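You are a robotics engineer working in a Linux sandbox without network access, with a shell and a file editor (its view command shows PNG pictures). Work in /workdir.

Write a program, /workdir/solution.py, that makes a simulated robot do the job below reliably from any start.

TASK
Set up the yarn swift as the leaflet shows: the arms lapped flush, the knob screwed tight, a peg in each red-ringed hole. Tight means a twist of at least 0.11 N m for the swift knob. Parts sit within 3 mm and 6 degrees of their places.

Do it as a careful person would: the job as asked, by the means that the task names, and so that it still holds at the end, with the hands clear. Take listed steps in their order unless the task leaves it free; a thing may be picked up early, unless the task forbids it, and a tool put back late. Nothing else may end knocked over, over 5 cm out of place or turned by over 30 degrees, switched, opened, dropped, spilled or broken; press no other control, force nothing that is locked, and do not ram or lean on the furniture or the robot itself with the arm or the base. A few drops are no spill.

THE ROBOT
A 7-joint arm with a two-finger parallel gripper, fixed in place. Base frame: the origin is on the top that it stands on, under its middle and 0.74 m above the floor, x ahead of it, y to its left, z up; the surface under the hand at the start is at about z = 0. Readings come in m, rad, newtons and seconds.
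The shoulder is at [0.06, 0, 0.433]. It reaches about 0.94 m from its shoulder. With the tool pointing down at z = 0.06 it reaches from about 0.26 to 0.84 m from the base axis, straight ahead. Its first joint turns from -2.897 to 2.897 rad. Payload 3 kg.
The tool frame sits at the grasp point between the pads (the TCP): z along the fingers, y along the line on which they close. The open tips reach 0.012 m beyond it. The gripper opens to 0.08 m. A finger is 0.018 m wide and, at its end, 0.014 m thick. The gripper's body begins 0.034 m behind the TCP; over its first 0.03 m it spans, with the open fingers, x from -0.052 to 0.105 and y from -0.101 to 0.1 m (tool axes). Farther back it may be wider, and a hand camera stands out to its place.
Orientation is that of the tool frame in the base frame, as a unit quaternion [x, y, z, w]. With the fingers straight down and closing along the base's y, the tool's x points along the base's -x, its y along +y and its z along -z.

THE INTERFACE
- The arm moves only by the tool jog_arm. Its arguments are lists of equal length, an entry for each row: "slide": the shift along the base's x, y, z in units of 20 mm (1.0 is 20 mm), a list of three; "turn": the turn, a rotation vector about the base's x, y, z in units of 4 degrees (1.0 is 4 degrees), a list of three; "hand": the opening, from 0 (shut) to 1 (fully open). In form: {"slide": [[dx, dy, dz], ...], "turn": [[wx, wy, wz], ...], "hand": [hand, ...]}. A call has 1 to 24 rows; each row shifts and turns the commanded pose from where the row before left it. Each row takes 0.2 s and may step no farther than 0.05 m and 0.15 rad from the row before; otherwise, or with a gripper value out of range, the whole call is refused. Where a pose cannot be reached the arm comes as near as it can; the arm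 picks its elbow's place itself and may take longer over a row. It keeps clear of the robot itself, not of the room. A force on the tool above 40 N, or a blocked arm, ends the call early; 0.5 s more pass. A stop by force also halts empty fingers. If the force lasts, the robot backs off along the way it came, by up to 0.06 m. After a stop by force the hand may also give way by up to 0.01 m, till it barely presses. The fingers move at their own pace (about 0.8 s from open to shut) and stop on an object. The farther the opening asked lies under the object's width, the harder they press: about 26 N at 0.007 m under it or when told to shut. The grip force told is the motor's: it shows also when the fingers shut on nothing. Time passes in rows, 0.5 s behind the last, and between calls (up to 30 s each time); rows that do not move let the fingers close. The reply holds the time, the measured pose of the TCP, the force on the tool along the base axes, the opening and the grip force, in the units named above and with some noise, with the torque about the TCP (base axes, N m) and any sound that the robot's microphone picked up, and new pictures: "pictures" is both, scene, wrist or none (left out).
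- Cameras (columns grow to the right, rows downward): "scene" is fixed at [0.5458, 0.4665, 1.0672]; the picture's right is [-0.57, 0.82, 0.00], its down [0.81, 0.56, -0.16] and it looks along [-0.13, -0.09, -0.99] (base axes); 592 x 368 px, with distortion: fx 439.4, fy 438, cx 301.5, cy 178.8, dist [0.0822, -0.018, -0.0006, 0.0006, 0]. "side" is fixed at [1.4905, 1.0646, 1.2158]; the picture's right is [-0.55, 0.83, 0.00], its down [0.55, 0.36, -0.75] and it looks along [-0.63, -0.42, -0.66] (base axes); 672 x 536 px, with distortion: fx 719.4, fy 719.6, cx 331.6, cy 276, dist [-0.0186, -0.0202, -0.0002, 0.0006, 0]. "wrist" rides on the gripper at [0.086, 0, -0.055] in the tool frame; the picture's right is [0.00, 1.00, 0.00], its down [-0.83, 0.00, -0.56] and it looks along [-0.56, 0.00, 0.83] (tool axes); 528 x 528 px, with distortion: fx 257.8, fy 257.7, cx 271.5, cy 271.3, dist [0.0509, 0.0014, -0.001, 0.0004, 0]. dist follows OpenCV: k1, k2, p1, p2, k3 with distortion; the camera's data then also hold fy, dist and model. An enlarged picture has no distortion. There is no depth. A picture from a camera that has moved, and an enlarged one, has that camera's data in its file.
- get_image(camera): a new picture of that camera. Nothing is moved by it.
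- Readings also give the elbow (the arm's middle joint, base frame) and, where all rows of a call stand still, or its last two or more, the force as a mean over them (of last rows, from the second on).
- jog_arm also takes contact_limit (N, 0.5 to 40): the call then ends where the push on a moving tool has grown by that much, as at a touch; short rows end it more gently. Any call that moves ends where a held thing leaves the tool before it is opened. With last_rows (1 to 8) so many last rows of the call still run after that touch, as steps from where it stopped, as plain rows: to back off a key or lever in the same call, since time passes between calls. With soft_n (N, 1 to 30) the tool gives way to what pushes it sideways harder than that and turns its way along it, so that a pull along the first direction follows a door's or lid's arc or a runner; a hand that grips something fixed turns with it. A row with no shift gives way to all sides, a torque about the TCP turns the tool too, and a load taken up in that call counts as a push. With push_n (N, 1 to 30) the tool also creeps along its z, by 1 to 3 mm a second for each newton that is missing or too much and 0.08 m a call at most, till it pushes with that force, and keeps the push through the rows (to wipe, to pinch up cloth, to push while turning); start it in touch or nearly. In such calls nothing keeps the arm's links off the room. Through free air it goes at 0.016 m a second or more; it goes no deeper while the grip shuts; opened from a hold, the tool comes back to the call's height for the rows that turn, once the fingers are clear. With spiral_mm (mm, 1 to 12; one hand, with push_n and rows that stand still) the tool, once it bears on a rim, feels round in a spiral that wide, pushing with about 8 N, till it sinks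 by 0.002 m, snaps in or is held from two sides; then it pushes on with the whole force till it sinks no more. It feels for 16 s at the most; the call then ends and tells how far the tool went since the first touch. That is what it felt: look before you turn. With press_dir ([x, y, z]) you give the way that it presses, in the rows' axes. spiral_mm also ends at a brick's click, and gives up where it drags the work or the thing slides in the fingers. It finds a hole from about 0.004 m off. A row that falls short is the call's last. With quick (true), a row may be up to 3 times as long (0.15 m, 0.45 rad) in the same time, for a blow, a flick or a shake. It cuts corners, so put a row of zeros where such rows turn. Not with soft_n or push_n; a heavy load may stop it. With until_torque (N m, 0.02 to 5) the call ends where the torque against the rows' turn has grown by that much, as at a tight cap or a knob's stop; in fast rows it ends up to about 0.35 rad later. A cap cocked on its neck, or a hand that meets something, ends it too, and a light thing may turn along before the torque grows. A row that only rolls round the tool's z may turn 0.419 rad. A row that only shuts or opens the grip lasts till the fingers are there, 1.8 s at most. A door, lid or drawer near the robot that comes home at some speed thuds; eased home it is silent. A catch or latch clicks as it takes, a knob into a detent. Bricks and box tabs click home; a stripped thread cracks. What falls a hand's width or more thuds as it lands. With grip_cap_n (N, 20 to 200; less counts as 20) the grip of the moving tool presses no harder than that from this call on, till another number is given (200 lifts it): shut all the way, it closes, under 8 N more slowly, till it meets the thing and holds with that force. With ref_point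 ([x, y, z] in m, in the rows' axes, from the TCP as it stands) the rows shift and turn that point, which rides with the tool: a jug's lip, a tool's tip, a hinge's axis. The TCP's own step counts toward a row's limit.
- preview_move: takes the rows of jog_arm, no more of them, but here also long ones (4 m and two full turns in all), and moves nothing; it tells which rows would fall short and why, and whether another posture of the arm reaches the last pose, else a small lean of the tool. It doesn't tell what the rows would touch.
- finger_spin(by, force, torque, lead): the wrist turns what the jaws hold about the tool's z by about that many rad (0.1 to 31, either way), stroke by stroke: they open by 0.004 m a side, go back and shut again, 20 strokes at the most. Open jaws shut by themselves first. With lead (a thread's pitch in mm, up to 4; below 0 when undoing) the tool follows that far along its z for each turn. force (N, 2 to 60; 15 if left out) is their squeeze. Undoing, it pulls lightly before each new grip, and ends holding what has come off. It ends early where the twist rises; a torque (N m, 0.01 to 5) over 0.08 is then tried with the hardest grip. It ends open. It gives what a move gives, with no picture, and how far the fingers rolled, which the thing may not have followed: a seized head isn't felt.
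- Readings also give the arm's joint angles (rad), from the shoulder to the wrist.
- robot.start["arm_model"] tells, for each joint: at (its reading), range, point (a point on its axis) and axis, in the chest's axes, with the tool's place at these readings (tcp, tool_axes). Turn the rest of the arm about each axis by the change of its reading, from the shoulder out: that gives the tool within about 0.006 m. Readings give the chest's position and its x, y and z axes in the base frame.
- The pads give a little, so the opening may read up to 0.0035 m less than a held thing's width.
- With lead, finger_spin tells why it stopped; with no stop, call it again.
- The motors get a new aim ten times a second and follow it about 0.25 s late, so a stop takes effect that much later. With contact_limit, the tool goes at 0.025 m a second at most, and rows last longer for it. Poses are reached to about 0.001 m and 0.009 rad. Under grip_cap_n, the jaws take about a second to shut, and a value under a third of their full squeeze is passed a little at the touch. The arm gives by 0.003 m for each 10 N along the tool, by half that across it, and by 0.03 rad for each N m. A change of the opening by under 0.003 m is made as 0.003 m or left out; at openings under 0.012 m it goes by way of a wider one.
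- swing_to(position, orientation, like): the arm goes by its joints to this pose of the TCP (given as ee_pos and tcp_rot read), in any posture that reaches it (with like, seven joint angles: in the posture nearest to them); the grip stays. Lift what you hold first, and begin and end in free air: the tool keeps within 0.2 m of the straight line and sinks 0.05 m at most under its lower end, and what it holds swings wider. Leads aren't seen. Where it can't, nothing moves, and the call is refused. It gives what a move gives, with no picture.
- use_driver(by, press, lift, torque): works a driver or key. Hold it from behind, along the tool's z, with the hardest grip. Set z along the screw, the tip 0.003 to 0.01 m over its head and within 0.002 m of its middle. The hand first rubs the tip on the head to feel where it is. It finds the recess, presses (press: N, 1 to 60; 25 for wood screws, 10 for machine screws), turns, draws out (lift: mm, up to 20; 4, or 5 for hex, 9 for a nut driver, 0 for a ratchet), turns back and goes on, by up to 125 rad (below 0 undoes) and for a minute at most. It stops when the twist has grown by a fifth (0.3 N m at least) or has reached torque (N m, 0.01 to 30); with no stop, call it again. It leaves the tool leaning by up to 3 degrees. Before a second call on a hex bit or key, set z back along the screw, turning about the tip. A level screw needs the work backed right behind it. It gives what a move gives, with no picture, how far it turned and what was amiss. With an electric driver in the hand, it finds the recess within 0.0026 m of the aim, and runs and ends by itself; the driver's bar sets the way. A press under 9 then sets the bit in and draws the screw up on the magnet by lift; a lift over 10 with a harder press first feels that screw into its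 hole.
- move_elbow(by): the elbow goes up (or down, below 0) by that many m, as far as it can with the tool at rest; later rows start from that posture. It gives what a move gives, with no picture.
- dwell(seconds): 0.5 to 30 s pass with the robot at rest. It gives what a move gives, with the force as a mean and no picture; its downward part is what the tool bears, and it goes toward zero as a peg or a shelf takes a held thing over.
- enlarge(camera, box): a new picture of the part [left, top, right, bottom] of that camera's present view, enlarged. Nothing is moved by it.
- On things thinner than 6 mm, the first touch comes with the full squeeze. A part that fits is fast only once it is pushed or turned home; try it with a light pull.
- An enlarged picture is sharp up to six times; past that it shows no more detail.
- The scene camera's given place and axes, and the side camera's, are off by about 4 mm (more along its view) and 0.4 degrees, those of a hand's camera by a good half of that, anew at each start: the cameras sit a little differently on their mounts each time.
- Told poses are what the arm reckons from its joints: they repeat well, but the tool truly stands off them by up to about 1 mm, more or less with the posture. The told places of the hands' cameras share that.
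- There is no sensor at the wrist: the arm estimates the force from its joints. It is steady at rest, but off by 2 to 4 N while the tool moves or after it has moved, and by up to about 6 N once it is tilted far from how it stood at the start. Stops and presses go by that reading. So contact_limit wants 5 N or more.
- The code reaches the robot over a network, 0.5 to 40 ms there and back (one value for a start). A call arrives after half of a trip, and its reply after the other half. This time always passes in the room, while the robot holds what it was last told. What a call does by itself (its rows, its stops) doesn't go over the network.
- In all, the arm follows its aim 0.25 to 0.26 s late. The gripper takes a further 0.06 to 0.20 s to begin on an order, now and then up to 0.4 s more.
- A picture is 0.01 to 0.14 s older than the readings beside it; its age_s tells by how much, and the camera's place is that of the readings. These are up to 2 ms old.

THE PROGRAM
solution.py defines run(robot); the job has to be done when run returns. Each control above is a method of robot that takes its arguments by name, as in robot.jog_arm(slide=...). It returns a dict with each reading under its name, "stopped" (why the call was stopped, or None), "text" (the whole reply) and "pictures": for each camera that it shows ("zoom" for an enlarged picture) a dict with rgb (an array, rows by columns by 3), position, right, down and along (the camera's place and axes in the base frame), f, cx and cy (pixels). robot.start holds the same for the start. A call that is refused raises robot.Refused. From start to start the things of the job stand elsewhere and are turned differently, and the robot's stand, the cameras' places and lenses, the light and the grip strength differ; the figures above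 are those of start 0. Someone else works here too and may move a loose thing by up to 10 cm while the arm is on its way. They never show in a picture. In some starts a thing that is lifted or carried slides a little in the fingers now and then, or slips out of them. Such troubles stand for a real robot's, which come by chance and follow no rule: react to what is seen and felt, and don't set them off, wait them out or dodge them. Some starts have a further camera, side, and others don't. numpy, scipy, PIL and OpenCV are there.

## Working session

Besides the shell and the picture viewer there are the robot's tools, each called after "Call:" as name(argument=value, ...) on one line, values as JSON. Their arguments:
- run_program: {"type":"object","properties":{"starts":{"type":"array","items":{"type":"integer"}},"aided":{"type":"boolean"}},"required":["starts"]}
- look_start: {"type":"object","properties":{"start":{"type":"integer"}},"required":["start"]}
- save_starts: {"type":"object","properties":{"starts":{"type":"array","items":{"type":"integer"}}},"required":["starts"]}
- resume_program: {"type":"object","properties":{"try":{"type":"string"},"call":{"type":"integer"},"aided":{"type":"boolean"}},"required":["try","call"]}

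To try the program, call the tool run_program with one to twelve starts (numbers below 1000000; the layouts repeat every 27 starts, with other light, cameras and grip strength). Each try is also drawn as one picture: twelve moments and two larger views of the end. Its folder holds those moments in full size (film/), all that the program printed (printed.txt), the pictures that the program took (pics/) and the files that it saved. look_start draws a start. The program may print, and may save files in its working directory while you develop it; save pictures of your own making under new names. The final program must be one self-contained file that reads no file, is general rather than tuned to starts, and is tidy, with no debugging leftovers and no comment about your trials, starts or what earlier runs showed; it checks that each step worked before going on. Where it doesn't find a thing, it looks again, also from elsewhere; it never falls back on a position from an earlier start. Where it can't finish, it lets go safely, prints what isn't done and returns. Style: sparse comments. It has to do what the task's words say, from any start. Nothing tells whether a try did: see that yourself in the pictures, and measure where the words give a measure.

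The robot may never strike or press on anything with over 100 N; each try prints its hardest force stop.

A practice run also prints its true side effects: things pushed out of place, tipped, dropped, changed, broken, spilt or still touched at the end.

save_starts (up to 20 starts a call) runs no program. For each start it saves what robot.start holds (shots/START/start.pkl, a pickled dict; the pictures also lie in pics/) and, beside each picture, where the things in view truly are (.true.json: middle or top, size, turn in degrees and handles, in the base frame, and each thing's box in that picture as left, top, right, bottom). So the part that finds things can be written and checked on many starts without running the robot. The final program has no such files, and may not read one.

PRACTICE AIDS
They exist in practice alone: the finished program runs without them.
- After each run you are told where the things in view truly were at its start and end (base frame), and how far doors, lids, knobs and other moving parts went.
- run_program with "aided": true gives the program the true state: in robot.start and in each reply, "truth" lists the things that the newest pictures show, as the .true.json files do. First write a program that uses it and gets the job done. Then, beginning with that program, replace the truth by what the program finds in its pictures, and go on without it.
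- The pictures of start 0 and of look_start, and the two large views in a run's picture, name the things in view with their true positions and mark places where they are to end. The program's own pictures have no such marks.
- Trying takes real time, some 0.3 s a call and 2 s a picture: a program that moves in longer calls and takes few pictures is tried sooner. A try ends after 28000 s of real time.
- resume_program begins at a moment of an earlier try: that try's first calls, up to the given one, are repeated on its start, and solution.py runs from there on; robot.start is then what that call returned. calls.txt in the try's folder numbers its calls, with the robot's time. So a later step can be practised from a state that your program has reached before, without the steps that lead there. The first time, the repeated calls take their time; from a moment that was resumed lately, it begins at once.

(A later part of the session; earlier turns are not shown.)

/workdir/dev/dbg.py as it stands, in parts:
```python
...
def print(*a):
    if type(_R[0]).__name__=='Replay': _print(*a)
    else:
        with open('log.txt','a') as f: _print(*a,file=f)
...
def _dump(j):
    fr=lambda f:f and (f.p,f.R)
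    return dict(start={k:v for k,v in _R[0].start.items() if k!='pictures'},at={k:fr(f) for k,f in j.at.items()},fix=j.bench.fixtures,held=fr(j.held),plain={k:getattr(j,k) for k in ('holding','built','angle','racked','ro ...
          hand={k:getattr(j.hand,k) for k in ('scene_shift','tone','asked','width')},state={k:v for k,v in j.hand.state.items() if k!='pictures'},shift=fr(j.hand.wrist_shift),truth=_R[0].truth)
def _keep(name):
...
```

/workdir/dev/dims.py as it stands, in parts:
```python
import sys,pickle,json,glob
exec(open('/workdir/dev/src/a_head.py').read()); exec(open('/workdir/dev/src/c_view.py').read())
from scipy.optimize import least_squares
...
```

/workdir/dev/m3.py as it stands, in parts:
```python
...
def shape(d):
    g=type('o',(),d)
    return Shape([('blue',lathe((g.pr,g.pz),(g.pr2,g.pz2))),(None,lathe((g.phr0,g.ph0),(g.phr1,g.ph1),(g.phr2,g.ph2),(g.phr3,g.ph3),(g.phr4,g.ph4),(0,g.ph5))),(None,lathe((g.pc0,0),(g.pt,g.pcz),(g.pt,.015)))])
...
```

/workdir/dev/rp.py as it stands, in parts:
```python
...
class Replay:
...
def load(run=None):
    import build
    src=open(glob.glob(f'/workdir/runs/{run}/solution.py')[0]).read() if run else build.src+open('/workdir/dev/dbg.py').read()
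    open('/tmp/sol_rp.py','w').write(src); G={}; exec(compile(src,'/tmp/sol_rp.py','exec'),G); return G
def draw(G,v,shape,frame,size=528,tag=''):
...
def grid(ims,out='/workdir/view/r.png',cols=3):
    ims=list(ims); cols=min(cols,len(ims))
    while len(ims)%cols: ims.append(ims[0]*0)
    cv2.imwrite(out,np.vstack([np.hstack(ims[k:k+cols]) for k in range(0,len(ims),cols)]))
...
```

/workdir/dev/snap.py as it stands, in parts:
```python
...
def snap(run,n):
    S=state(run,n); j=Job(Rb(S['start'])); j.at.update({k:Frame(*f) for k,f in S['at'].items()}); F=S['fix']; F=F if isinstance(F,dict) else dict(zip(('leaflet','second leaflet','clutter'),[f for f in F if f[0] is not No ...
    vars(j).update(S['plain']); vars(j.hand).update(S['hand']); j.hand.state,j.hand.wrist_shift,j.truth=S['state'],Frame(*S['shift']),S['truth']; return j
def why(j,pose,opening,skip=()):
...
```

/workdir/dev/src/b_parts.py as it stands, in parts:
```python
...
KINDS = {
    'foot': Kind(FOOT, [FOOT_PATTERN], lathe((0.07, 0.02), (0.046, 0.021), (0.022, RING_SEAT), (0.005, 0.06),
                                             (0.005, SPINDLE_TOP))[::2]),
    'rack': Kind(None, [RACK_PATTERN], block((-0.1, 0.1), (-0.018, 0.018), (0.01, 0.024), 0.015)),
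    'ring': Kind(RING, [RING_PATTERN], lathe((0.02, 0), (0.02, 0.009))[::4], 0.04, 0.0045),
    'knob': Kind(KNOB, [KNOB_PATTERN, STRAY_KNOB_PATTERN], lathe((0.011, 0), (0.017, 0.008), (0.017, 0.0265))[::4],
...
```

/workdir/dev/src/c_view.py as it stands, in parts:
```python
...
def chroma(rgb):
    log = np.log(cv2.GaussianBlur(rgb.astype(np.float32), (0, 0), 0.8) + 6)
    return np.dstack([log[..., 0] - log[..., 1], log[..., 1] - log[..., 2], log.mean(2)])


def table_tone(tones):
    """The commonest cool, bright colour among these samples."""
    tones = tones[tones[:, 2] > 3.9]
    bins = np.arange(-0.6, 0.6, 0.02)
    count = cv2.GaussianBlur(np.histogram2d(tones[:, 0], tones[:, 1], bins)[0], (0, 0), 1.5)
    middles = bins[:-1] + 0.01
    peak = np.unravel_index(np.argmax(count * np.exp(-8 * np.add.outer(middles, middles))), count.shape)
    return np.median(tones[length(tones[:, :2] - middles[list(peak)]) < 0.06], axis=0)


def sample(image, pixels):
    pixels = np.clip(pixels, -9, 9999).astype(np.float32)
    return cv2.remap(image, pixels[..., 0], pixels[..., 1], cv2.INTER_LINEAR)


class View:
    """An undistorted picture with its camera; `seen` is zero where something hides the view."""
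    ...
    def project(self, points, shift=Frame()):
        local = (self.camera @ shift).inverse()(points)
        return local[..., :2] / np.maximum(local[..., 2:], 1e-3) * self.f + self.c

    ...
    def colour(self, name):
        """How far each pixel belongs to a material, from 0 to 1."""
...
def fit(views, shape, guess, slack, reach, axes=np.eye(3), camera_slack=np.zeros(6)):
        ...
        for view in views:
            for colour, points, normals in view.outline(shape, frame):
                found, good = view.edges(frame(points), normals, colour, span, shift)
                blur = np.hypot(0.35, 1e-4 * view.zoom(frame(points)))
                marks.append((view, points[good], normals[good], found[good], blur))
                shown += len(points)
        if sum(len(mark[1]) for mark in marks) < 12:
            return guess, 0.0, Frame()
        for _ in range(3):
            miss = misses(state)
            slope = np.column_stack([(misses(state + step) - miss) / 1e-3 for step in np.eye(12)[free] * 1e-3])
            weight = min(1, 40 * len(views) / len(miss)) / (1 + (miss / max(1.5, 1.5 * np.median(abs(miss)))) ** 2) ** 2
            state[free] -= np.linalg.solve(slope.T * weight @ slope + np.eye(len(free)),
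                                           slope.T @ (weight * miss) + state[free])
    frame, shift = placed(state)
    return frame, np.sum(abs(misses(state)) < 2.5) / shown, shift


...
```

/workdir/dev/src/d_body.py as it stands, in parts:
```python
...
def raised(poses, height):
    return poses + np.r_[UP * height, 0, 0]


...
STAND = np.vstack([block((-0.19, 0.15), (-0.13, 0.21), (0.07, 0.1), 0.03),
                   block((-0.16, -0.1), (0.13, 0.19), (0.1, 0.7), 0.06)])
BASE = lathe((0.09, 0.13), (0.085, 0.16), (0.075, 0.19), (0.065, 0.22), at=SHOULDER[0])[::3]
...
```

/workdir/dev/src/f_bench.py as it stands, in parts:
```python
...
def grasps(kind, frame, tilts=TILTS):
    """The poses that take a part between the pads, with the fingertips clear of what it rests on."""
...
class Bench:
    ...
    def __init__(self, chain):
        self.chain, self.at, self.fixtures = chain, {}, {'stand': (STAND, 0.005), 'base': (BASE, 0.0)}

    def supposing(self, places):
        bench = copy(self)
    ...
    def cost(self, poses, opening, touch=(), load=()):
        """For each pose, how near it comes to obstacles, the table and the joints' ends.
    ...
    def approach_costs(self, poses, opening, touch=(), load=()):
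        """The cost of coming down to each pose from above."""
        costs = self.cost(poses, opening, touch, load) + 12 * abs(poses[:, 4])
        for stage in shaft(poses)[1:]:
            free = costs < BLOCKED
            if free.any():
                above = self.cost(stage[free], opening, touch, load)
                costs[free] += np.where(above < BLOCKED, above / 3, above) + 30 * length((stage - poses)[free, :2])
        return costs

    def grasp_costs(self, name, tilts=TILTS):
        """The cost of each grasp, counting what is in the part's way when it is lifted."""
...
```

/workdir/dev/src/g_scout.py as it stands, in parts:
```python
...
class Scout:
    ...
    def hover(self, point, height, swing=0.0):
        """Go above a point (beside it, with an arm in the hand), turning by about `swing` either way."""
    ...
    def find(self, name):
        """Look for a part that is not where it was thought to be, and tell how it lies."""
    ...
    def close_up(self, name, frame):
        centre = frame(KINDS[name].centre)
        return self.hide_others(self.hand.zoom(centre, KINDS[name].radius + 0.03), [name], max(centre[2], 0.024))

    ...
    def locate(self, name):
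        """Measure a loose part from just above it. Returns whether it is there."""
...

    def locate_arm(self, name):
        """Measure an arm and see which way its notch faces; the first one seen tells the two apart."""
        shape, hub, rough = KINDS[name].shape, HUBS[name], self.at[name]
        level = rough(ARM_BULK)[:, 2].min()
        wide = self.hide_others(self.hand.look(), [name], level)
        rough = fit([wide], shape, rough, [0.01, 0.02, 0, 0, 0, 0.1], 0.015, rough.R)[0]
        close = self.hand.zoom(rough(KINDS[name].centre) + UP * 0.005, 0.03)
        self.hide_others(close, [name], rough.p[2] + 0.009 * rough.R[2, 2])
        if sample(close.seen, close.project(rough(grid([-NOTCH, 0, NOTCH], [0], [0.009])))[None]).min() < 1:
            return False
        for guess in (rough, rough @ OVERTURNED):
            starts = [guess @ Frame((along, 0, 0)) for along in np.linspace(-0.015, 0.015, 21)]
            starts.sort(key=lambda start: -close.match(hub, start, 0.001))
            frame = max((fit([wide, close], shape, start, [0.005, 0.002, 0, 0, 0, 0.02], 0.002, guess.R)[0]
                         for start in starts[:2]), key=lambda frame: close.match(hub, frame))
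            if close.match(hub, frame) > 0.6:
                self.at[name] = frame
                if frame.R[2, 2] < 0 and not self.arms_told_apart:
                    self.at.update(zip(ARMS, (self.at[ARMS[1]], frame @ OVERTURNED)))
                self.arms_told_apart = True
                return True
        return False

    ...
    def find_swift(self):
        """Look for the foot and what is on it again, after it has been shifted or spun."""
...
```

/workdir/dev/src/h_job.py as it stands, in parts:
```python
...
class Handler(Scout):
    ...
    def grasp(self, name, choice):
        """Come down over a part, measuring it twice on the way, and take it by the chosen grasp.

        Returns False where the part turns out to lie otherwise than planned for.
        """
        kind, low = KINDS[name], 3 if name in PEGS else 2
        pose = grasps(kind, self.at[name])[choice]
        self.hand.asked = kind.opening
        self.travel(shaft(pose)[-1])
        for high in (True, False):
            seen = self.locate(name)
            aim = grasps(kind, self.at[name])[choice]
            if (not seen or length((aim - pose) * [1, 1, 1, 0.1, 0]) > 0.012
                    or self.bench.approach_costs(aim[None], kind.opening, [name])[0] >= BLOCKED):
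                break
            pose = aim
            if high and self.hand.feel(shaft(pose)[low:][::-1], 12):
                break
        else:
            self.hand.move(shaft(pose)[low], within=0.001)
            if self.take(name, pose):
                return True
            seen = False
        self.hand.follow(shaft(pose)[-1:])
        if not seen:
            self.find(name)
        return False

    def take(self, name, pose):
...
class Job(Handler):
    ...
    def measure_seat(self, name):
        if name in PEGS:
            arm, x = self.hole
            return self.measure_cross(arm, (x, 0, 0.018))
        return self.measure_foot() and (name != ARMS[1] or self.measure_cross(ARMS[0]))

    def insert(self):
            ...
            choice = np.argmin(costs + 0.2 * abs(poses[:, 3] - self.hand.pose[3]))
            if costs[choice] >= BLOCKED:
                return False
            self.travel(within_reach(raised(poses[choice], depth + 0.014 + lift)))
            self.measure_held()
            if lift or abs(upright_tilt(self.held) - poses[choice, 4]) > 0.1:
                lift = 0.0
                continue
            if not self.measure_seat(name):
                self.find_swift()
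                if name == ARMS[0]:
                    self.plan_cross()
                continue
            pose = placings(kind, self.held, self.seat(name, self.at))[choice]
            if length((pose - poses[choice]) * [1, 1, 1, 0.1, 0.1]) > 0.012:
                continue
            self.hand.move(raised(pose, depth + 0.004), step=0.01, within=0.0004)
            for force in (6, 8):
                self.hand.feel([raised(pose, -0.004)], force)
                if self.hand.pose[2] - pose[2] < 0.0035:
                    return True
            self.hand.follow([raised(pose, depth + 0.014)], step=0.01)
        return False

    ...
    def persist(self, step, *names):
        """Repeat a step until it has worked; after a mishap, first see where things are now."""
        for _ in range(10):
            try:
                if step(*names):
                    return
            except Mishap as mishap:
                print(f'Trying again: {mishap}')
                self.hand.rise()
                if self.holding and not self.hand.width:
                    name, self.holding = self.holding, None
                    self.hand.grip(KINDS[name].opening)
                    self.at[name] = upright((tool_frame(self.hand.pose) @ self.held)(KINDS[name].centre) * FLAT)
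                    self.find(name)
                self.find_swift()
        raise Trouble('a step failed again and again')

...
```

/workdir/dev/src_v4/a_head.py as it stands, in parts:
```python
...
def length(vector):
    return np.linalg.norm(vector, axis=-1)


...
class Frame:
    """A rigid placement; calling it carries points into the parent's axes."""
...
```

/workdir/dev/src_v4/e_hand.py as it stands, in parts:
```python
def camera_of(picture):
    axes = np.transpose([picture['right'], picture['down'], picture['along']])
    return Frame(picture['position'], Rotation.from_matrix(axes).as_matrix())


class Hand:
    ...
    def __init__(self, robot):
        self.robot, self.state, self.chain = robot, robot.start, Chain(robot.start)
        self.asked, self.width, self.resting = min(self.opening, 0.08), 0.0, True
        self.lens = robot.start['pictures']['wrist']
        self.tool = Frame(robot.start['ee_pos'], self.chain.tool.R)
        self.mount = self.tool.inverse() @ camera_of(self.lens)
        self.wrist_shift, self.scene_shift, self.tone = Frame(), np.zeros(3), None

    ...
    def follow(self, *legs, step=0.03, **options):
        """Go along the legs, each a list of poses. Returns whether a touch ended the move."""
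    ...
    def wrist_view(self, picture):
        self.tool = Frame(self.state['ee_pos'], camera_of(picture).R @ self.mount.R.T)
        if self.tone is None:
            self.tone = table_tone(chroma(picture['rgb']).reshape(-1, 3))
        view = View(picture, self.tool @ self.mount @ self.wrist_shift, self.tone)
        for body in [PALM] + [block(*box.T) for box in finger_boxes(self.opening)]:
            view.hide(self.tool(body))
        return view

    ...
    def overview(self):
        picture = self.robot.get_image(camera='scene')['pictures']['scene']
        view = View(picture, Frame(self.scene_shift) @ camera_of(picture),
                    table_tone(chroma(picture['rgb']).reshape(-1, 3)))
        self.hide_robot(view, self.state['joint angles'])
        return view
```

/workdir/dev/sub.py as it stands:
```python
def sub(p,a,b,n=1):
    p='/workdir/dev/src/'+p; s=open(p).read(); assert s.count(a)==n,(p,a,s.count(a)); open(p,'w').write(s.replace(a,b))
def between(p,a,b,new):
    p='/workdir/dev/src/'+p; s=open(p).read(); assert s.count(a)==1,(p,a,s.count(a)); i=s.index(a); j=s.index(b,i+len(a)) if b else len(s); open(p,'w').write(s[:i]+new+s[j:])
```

```bash
cd /workdir/runs; head -40 049_start216/log.txt | cut -c1-220; echo ....; grep -n "pick\['knob" 049_start219/log.txt; awk '/pick\[.knob/{f=1} f' 049_start219/log.txt | head -24 | cut -c1-220
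```

```text
  > survey[] #0 t0
 survey[] #8 ->  
    foot [268. 428.   0.] y0.0 t[0. 0.]
    rack [136. 308.   0.] y0.0 t[0. 0.]
    peg 1 [ 68.5 308.    9. ] y0.0 t[0. 0.]
    peg 2 [113.5 308.    9. ] y0.0 t[0. 0.]
    peg 3 [158.5 308.    9. ] y0.0 t[0. 0.]
    peg 4 [203.5 308.    9. ] y0.0 t[0. 0.]
    lower arm [708. 344.   0.] y103.5 t[0. 0.]
    upper arm [552. 284.   0.] y109.5 t[0. 0.]
    ring [292. 220.   0.] y0.0 t[0. 0.]
    knob [ 68. 488.   0.] y0.0 t[0. 0.]
    fixtures [(316, array([ 0.45, -0.06,  0.12]))] q[0.69, 0.36, 0.35, 0.34, 0.42]
  > calibrate[] #8 t7.8
 calibrate[] #39 ->  [0.716  1.6961 4.1499] [0.0014 0.0009 0.0008] [271.4 420.3   0. ] y3.1 t[0. 0.] truth [0.271, 0.42, 0.041] y-177.0 t0 q[0.98]
 > find['rack'] #45 t54.4
 > find['rack'] #64 t80.0
 > find['rack'] #82 t103.2
Traceback (most recent call last):
  File "solution.py", line 1841, in _wk
    try: _work(s)
         ~~~~~^^^
  File "solution.py", line 1735, in work
    self.take_bearings()
    ~~~~~~~~~~~~~~~~~~^^
  File "solution.py", line 1804, in new
    try: r=old(self,*a,**k)
           ~~~^^^^^^^^^^^^^
  File "solution.py", line 1168, in take_bearings
    self.measure_rack()
    ~~~~~~~~~~~~~~~~~^^
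  File "solution.py", line 1155, in measure_rack
    raise Trouble('the rack cannot be measured')
<run_path>.Trouble: the rack cannot be measured

Not done: the rack cannot be measured. Not fitted: ring, lower arm, upper arm, knob, peg 1, peg 2, peg 3, peg 4.
> stand_down[] #94 t115.9
calls 101 t 125.4 cpu 16
....
69: > pick['knob'] #203 t282.5
 > pick['knob'] #203 t282.5
  plan knob 8.3 [ 0.6898 -0.0645  0.0203 -0.3491  0.1   ] cpu 2.1
  locate['knob'] #211 -> True [688.8 -63.4   0. ] y1.1 t[0. 0.] truth [0.689, -0.063, 0.014] y159.0 t0 q[1.0, 1.0] pose [ 0.6898 -0.0646  0.1098 -0.3461  0.1036] q3 -0.003
  locate['knob'] #214 -> False [688.8 -63.4   0. ] y1.1 t[0. 0.] truth [0.689, -0.063, 0.014] y159.0 t0 q[0.0, 0.0] pose [ 0.6895 -0.0641  0.0507 -0.3499  0.097 ] q3 -0.005
  > find['knob'] #215 t299.9
   identify['knob'] #229 -> True [688.  -63.4   0.4] y16.6 t[1.9 0. ] up [0.0336 0.0002 0.9994] truth [0.689, -0.063, 0.014] y159.0 t0 q0.87
  plan knob 9.0 [ 0.689  -0.0636  0.0206 -0.3491  0.1   ] cpu 2.1
  locate['knob'] #236 -> True [688.1 -63.5   0.4] y14.7 t[ 1.9 -0.1] truth [0.689, -0.063, 0.014] y159.0 t0 q[1.0, 1.0] pose [ 0.6892 -0.0632  0.1108 -0.3483  0.1062] q3 0.003
  locate['knob'] #239 -> False [688.1 -63.5   0.4] y14.7 t[ 1.9 -0.1] truth [0.689, -0.063, 0.014] y159.0 t0 q[0.0, 0.0] pose [ 0.6886 -0.0639  0.0504 -0.3479  0.097 ] q3 -0.002
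  > find['knob'] #240 t341.2
   identify['knob'] #253 -> True [688.2 -63.2   0.2] y17.1 t[ 0.6 -0.7] up [ 0.0112 -0.0118  0.9999] truth [0.689, -0.063, 0.014] y159.0 t0 q0.98
  plan knob 9.5 [ 0.6888 -0.0635  0.0205 -0.3491  0.1   ] cpu 2.1
  locate['knob'] #260 -> True [688.8 -63.3   0.2] y23.8 t[ 0.7 -0.6] truth [0.689, -0.063, 0.014] y159.0 t0 q[1.0, 1.0] pose [ 0.6892 -0.0639  0.111  -0.3505  0.106 ] q3 -0.003
  locate['knob'] #263 -> False [688.8 -63.3   0.2] y23.8 t[ 0.7 -0.6] truth [0.689, -0.063, 0.014] y159.0 t0 q[0.0, 0.0] pose [ 0.6893 -0.0638  0.0499 -0.3444  0.0984] q3 0.0
  > find['knob'] #264 t381.2
   identify['knob'] #278 -> True [688.1 -63.1   0.3] y9.3 t[ 1.6 -0.4] up [ 0.0279 -0.0075  0.9996] truth [0.689, -0.063, 0.014] y159.0 t0 q0.91
  plan knob 8.8 [ 0.689  -0.0634  0.0206 -0.3491  0.1   ] cpu 2.2
  locate['knob'] #285 -> True [688.2 -63.7   0.3] y23.6 t[ 1.7 -0. ] truth [0.689, -0.063, 0.014] y159.0 t0 q[1.0, 1.0] pose [ 0.6888 -0.0639  0.1103 -0.3481  0.0996] q3 -0.002
  locate['knob'] #288 -> False [688.2 -63.7   0.3] y23.6 t[ 1.7 -0. ] truth [0.689, -0.063, 0.014] y159.0 t0 q[0.0, 0.0] pose [ 0.6892 -0.064   0.0507 -0.3481  0.0996] q3 0.0
  > find['knob'] #289 t422.4
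   identify['knob'] #303 -> True [688.2 -63.4   0. ] y27.5 t[0. 0.] up [0. 0. 1.] truth [0.689, -0.063, 0.014] y159.0 t0 q0.82
  plan knob 9.4 [ 0.6887 -0.0636  0.0203 -0.3491  0.1   ] cpu 2.1
  locate['knob'] #310 -> True [689.  -63.3   0. ] y30.4 t[0. 0.] truth [0.689, -0.063, 0.014] y159.0 t0 q[1.0, 1.0] pose [ 0.6891 -0.063   0.1102 -0.3506  0.1063] q3 -0.002
  locate['knob'] #313 -> False [689.  -63.3   0. ] y30.4 t[0. 0.] truth [0.689, -0.063, 0.014] y159.0 t0 q[0.0, 0.0] pose [ 0.6897 -0.0638  0.0502 -0.3401  0.0951] q3 -0.003
```

```bash
cd /workdir/dev; cat > q.py <<'E'
import rp,numpy as np,io,contextlib
run='049_start216'
G=rp.load(); R=rp.Replay(run,G,65); got={}
def hook(views,shape,guess,r):
    if R.n>40 and len(shape.solids)>4:
        print(R.n,np.round(guess.p*1000,1),'->',np.round(r[0].p*1000,1),round(r[1],2),np.round(views[0].tone,2))
        if R.n not in got or r[1]>=got[R.n][0]: got[R.n]=(r[1],[rp.draw(G,v,shape,r[0],500,f'#{R.n} q{r[1]:.2f}') for v in views],views[0])
G['HOOK']=hook; G['print']=lambda *a:0
try: G['run'](R)
except rp.End: pass
import cv2
ims=[]
for k in sorted(got):
    ims+=got[k][1]; ims.append(cv2.resize(np.uint8(np.dstack([got[k][2].colour('bluish')]*3)*255),(500,500)))
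rp.grid(ims,cols=2)
E
python3 q.py
```

```text
45 [136. 308.   0.] -> [138.6 308.5   0. ] 0.11 [-0.4  -0.38  4.14]
45 [136. 300.   0.] -> [140.1 300.2   0. ] 0.43 [-0.4  -0.38  4.14]
45 [136. 316.   0.] -> [133.2 317.2   0. ] 0.13 [-0.4  -0.38  4.14]
45 [128. 308.   0.] -> [124.7 310.6   0. ] 0.12 [-0.4  -0.38  4.14]
45 [128. 300.   0.] -> [125.3 300.5   0. ] 0.1 [-0.4  -0.38  4.14]
45 [128. 316.   0.] -> [126.1 313.9   0. ] 0.09 [-0.4  -0.38  4.14]
45 [144. 308.   0.] -> [140.1 300.2   0. ] 0.43 [-0.4  -0.38  4.14]
45 [144. 300.   0.] -> [140.1 300.2   0. ] 0.43 [-0.4  -0.38  4.14]
45 [144. 316.   0.] -> [143.7 317.7   0. ] 0.11 [-0.4  -0.38  4.14]
64 [136. 308.   0.] -> [139.8 300.3   0. ] 0.48 [-0.4  -0.38  4.14]
64 [136. 300.   0.] -> [139.8 300.3   0. ] 0.48 [-0.4  -0.38  4.14]
64 [136. 316.   0.] -> [133.2 316.3   0. ] 0.08 [-0.4  -0.38  4.14]
64 [128. 308.   0.] -> [128.7 313.9   0. ] 0.08 [-0.4  -0.38  4.14]
64 [128. 300.   0.] -> [132.5 298.7   0. ] 0.13 [-0.4  -0.38  4.14]
64 [128. 316.   0.] -> [129.1 314.3   0. ] 0.08 [-0.4  -0.38  4.14]
64 [144. 308.   0.] -> [139.8 300.3   0. ] 0.48 [-0.4  -0.38  4.14]
64 [144. 300.   0.] -> [139.8 300.3   0. ] 0.48 [-0.4  -0.38  4.14]
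64 [144. 316.   0.] -> [153.6 317.8   0. ] 0.08 [-0.4  -0.38  4.14]
replay ends at 66 dwell
```

View /workdir/view/r.png

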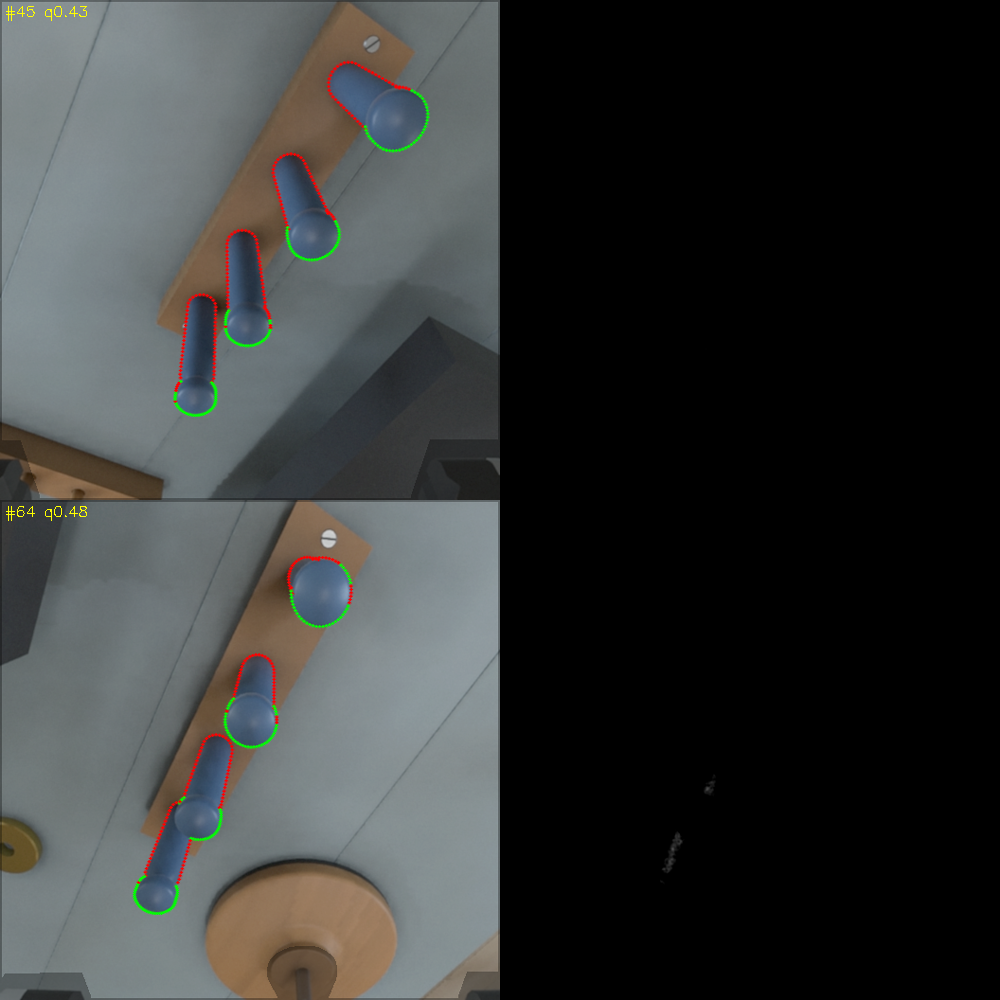

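```bash
cd /workdir/dev; cat > q.py <<'E'
import glob,json,cv2,numpy as np,build,os,pickle
G=build.load(); globals().update(G); np.set_printoptions(precision=2,suppress=True,linewidth=200)
runs={}
for d in sorted(glob.glob('/workdir/runs/0[3-4]*_start*')):
    w=sorted(glob.glob(d+'/pics/*_wrist.png'))
    if len(w)>=7 and os.path.exists(d+'/pics/002_scene.png'): runs[d.split('start')[1]]=d
print(len(runs))
out=[]
def margin(t):
    t=t[t[:,2]>3.9]; bins=np.arange(-.6,.6,.02); c=cv2.GaussianBlur(np.histogram2d(t[:,0],t[:,1],bins)[0],(0,0),1.5); m=bins[:-1]+.01
    s=c*np.exp(-8*np.add.outer(m,m)); p=np.unravel_index(np.argmax(s),s.shape); far=np.hypot(*np.meshgrid(m-m[p[0]],m-m[p[1]],indexing='ij'))>.17
    q=np.unravel_index(np.argmax(s*far),s.shape); return s[p]/s[q],m[list(q)]
for s,d in runs.items():
    w=sorted(glob.glob(d+'/pics/*_wrist.png'))[1:7]
    T=[chroma(cv2.imread(f)[...,::-1]).reshape(-1,3) for f in w]
    S=chroma(cv2.imread(d+'/pics/002_scene.png')[...,::-1]).reshape(-1,3)
    out.append((s,d,np.array([table_tone(t) for t in T]),margin(T[0]),table_tone(S),margin(S)))
pickle.dump(out,open('/tmp/tones.pkl','wb'))
W=np.array([np.median(o[2],0) for o in out]); print('wrist',W.min(0),W.max(0),'sum',np.sort(W[:,:2].sum(1))[[0,1,2,-1]])
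Sx=np.array([o[4] for o in out]); print('scene',Sx.min(0),Sx.max(0),'sum',np.sort(Sx[:,:2].sum(1))[[0,1,2,-1]])
print('wrist, least margins'); 
for o in sorted(out,key=lambda o:o[3][0])[:8]: print(o[0],o[2][0],np.median(o[2],0),o[3])
print('first far from the median')
for o in sorted(out,key=lambda o:-length((o[2][0]-np.median(o[2],0))[:2]))[:6]: print(o[0],o[2][0],np.median(o[2],0))
print('scene, least margins')
for o in sorted(out,key=lambda o:o[5][0])[:8]: print(o[0],o[4],o[5])
print('brightness first-median',np.percentile([o[2][0,2]-np.median(o[2][:,2]) for o in out],[0,10,50,90,100]))
E
python3 q.py; python3 -c "
import cv2,numpy as np
cv2.imwrite('/workdir/view/r.png',np.hstack([cv2.resize(cv2.imread('/workdir/runs/048_start216/pics/0%d_wrist.png'%k),(300,300)) for k in (21,25,33,37)]))"
```

```text
100
wrist [-0.16 -0.09  4.36] [0.07 0.1  5.02] sum [-0.26 -0.25 -0.22  0.17]
scene [-0.2  -0.08  4.45] [0.04 0.08 5.04] sum [-0.28 -0.24 -0.21  0.09]
wrist, least margins
0 [-0.12 -0.03  4.72] [-0.12 -0.03  4.72] (np.float64(1.0651920891598456), array([-0.39, -0.39]))
216 [-0.4  -0.38  4.14] [-0.1  -0.02  4.55] (np.float64(1.118488988403614), array([-0.11, -0.03]))
108 [-0.02  0.06  4.66] [-0.02  0.05  4.69] (np.float64(1.2638249382125224), array([-0.29, -0.31]))
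135 [0.01 0.06 4.68] [0.02 0.06 4.66] (np.float64(1.6144478703994931), array([-0.27, -0.31]))
106 [-0.11 -0.02  4.89] [-0.11 -0.02  4.9 ] (np.float64(2.0693234308195483), array([-0.35, -0.29]))
220 [-0.05 -0.04  4.7 ] [-0.04 -0.05  4.65] (np.float64(2.4720456007902065), array([-0.27, -0.33]))
121 [-0.05  0.02  4.77] [-0.05  0.02  4.7 ] (np.float64(2.487648583383922), array([-0.29, -0.31]))
12 [-0.05 -0.    4.74] [-0.05  0.    4.75] (np.float64(2.5983888333251675), array([-0.27, -0.29]))
first far from the median
216 [-0.4  -0.38  4.14] [-0.1  -0.02  4.55]
101 [-0.02  0.03  5.12] [-0.09 -0.02  4.43]
2 [-0.13 -0.01  4.41] [-0.13 -0.04  4.86]
126 [-0.13 -0.04  4.54] [-0.13 -0.06  4.72]
143 [-0.11 -0.05  4.73] [-0.11 -0.06  4.69]
109 [-0.05 -0.    4.56] [-0.05 -0.01  4.58]
scene, least margins
18 [-0.04  0.01  4.65] (np.float64(2.3734000536854003), array([-0.15, -0.15]))
110 [-0.04  0.02  4.88] (np.float64(3.580596376857788), array([-0.15, -0.13]))
8 [-0.09  0.03  4.68] (np.float64(4.450016057446614), array([-0.17, -0.15]))
109 [-0.1   0.01  4.71] (np.float64(6.156942496008628), array([0.03, 0.09]))
121 [-0.1  -0.    4.79] (np.float64(6.189340499920796), array([-0.19, -0.19]))
116 [-0.07  0.04  4.81] (np.float64(6.843020858455304), array([-0.15, -0.15]))
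101 [-0.1  -0.05  4.45] (np.float64(8.486217561762011), array([0.05, 0.01]))
0 [-0.08  0.    4.67] (np.float64(9.709631963653024), array([-0.15, -0.17]))
brightness first-median [-0.45 -0.08  0.    0.09  0.69]
```

View /workdir/view/r.png

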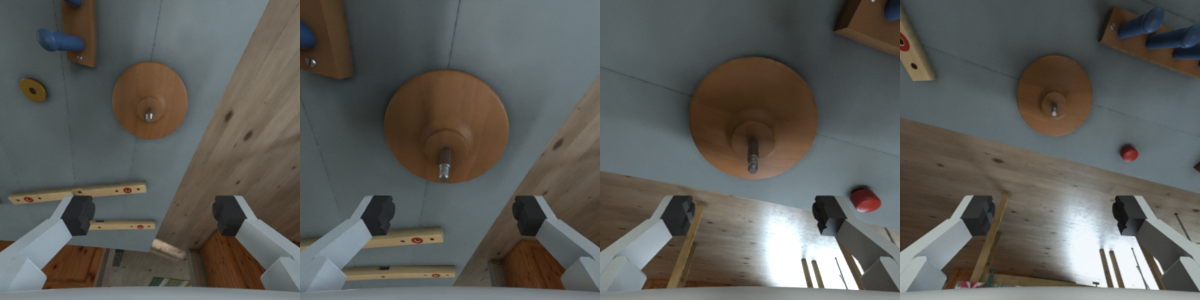

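```bash
cd /workdir/dev; cat > q.py <<'E'
import glob,json,cv2,numpy as np,build,os,pickle
G=build.load(); globals().update(G); np.set_printoptions(precision=2,suppress=True,linewidth=200)
out=pickle.load(open('/tmp/tones.pkl','rb'))
def ratio(t,tone):
    t=t[t[:,2]>3.9]; bins=np.arange(-.6,.6,.02); c=cv2.GaussianBlur(np.histogram2d(t[:,0],t[:,1],bins)[0],(0,0),1.5); m=bins[:-1]+.01
    X,Y=np.meshgrid(m,m,indexing='ij'); d=np.hypot(X-tone[0],Y-tone[1]); blue=(X+Y<tone[0]+tone[1]-.2)
    return c[d<.04].max()/c.max(), c[blue].max()/c.max()
W,S=[],[]
for s,d,tw,_,ts,_ in out:
    for f in sorted(glob.glob(d+'/pics/*_wrist.png'))[1:7]: W.append(ratio(chroma(cv2.imread(f)[...,::-1]).reshape(-1,3),np.median(tw,0)))
    for f in sorted(glob.glob(d+'/pics/*_scene.png'))[1:4]: S.append(ratio(chroma(cv2.imread(f)[...,::-1]).reshape(-1,3),ts))
for n,A in (('wrist',np.array(W)),('scene',np.array(S))): print(n,'table/peak',np.sort(A[:,0])[:6],'blue/peak',np.sort(A[:,1])[::-1][:6])
import snap
j=snap.snap('049_start219',203); c=j.bench.grasp_costs('knob'); P=grasps(KINDS['knob'],j.at['knob'])
print([(round(float(y),1),round(float(c[abs(P[:,3]-y)<.01].min()))) for y in np.unique(P[:,3].round(2))])
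E
python3 q.py
```

```text
wrist table/peak [0.18 0.29 0.46 0.75 1.   1.  ] blue/peak [0.02 0.02 0.02 0.02 0.01 0.01]
scene table/peak [0.61 0.64 0.64 0.66 0.66 0.68] blue/peak [0.06 0.06 0.06 0.06 0.04 0.04]
[(-2.4, 1004), (-2.3, 1004), (-2.1, 1005), (-1.9, 1006), (-1.8, 1008), (-1.6, 1009), (-1.4, 1009), (-1.2, 15), (-1.1, 11), (-0.9, 8), (-0.7, 7), (-0.5, 7), (-0.3, 6), (-0.2, 7), (0.0, 9), (0.2, 11), (0.3, 16), (0.5, 1010), (0.7, 1010), (0.9, 1010), (1.1, 1010), (1.2, 1010), (1.4, 1010), (1.6, 1010), (1.8, 1010), (1.9, 16), (2.1, 11), (2.3, 9), (2.4, 8), (2.6, 7), (2.8, 7), (3.0, 8), (3.1, 9), (3.3, 12), (3.5, 17), (3.7, 1004)]
```

```bash
cd /workdir/dev; cat > p.py <<'E'
from sub import *
between('c_view.py','def table_tone(tones):','def sample(','''def table_tone(rgb):
    """The coolest of the bright colours that are common in a picture."""
    tones = chroma(rgb).reshape(-1, 3)
    tones = tones[tones[:, 2] > 3.9]
    bins = np.arange(-0.6, 0.6, 0.02)
    count = cv2.GaussianBlur(np.histogram2d(tones[:, 0], tones[:, 1], bins)[0], (0, 0), 1.5)
    middles = bins[:-1] + 0.01
    merit = count * (count > 0.1 * count.max()) * np.exp(-8 * np.add.outer(middles, middles))
    peak = np.unravel_index(np.argmax(merit), count.shape)
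    return np.median(tones[length(tones[:, :2] - middles[list(peak)]) < 0.06], axis=0)


''')
sub('e_hand.py','''self.wrist_shift, self.scene_shift, self.tone = Frame(), np.zeros(3), None''','''self.wrist_shift, self.scene_shift, self.tones = Frame(), np.zeros(3), []''')
sub('e_hand.py','''        if self.tone is None:
            self.tone = table_tone(chroma(picture['rgb']).reshape(-1, 3))
        view = View(picture, self.tool @ self.mount @ self.wrist_shift, self.tone)
''','''        if len(self.tones) < 6:
            self.tones.append(table_tone(picture['rgb']))
        view = View(picture, self.tool @ self.mount @ self.wrist_shift, np.median(self.tones, axis=0))
''')
sub('e_hand.py','''camera_of(picture),
                    table_tone(chroma(picture['rgb']).reshape(-1, 3)))''','''camera_of(picture), table_tone(picture['rgb']))''')
sub('f_bench.py','''{'stand': (STAND, 0.005), 'base': (BASE, 0.0)}
''','''{'stand': (STAND, 0.005), 'base': (BASE, 0.0)}
        self.failed = []
''')
sub('f_bench.py','''        """The cost of coming down to each pose from above."""
        costs = self.cost(poses, opening, touch, load) + 12 * abs(poses[:, 4])
''','''        """The cost of coming down to each pose from above; it is higher near poses that have failed."""
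        costs = self.cost(poses, opening, touch, load) + 12 * abs(poses[:, 4])
        costs += sum(15 * np.exp(-length((poses - pose) * [50, 50, 50, 1, 1]) ** 2) for pose in self.failed)
''')
sub('g_scout.py','''        for _ in range(3):
            self.hover(self.at['rack'].p, 0.21)
''','''        for swing in (0.0, 1.0, 2.0):
            self.hover(self.at['rack'].p, 0.21, swing)
''')
sub('g_scout.py','''    def locate_arm(self, name):''','''    def hidden(self, name):
        """Whether other parts cover most of this one in the hand camera's view."""
        view = self.close_up(name, self.at[name])
        return sample(view.seen, view.project(self.at[name](KINDS[name].bulk))[None]).mean() < 0.3

    def locate_arm(self, name):''')
sub('h_job.py','''            seen = self.locate(name)
''','''            seen = self.locate(name) or (not high and self.hidden(name))
''')
sub('h_job.py','''        if not seen:
            self.find(name)
''','''        if not seen:
            self.bench.failed.append(pose)
            self.find(name)
''')
sub('h_job.py','''            if not self.measure_seat(name):
                self.find_swift()
''','''            if not self.measure_seat(name):
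                self.bench.failed.append(poses[choice])
                self.find_swift()
''')
sub('h_job.py','''            self.hand.follow([raised(pose, depth + 0.014)], step=0.01)
''','''            self.bench.failed.append(pose)
            self.hand.follow([raised(pose, depth + 0.014)], step=0.01)
''')
sub('h_job.py','''first see where things are now."""
''','''first see where things are now."""
        self.bench.failed.clear()
''')
E
python3 p.py; sed -i "s/('scene_shift','tone','asked','width')/('scene_shift','tones','asked','width')/" dbg.py snap.py
python3 - <<'E'
s=open('/workdir/dev/snap.py').read()
s=s.replace("vars(j.hand).update(S['hand']); j.hand.state","vars(j.hand).update(S['hand']); j.hand.tones=j.hand.tones or [S['hand']['tone']]*6; j.hand.state")
open('/workdir/dev/snap.py','w').write(s)
E
python3 build.py dbg.py; cat s.sh; cat st.py | head -50
```

```text
1778 lines
python3 st.py $@ | sed 's/no-identify#[0-9]* /x/g; s/|peg [1-4]#[0-9]* /p/g; s/SLID#[0-9]*\[[^]]*\]/S/g; s/\[[0-9., -]*\]//g; s/inspect([a-z0-9 ]*)#[0-9]* //g; s/|ring#[0-9]*/R/g; s/|lower arm#[0-9]*/L/g; s/|upper arm#[0-9]*/U/g; s/|knob#[0-9]*/K/g; s/ t [0-9.]* cpu [0-9]*//; s/wipe_off(peg .)#[0-9]*/w/g' | cut -c1-500
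import sys,glob,re
for a in sys.argv[1:]:
  for d in sorted(glob.glob(f'/workdir/runs/{a}*')):
    try: T=open(d+'/log.txt').read().split('\n')
    except Exception: continue
    o=[]; cur=''
    for l in T:
        m=re.search(r"> (pick|find|find_swift|drag|put_down|look_again|overturn|inspect|spin_cross|wipe_off)\[(.*?)\] #(\d+)",l)
        if m and m[1]=='pick': cur=m[2].strip("'"); first=None; o.append(f'|{cur}#{m[3]}')
        elif m: o.append(f"{m[1]}({m[2].strip(chr(39))})#{m[3]}")
        m=re.search(r"measure_held\[\] #(\d+) -> (\w+) \[(.*?)\] up \[(.*?)\] q\[(.*?)\]",l)
        if m:
            n=len(m[5].split(','))
            if n>1 or m[2]=='False': o.append(f'SLID#{m[1]}{"" if m[2]=="True" else "!"}[{" ".join(m[3].split())};{m[4].split()[0]}]')
        m=re.search(r"#(\d+) MOVED (.*?) \[.*\] \[(.*)\]",l)
        if m and float(m[3].split(',')[2])<(.02 if 'foot' not in m[2] else 1): o.append(f'MOVED({m[2]})#{m[1]}')
        m=re.search(r"#(\d+) t\S+ (\w+) (\[.*?\]).*left the tool",l)
        if m: o.append(f'DROP#{m[1]}{m[3]}')
        m=re.search(r"(locate|measure_foot|measure_cross|leave|identify)\[.*?\] #(\d+) -> False",l)
        if m: o.append(f'no-{m[1]}#{m[2]}')
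        if 'out of reach' in l or 'cannot reach' in l: o.append('REACH'+l.split()[0])
        if l.startswith('<run_path>') or re.match(r'\w*Error',l) or l.startswith('calls') or l.startswith('Not done') or l.startswith('Trying'): o.append(l.replace('<run_path>.',''))
    print(d.split('/')[-1],re.sub(r' find_swift\(\)#\d+|Trying again: a part slipped out of the fingers |inspect\(lower arm\)#\d+ ','',' '.join(o))[:1100])
```

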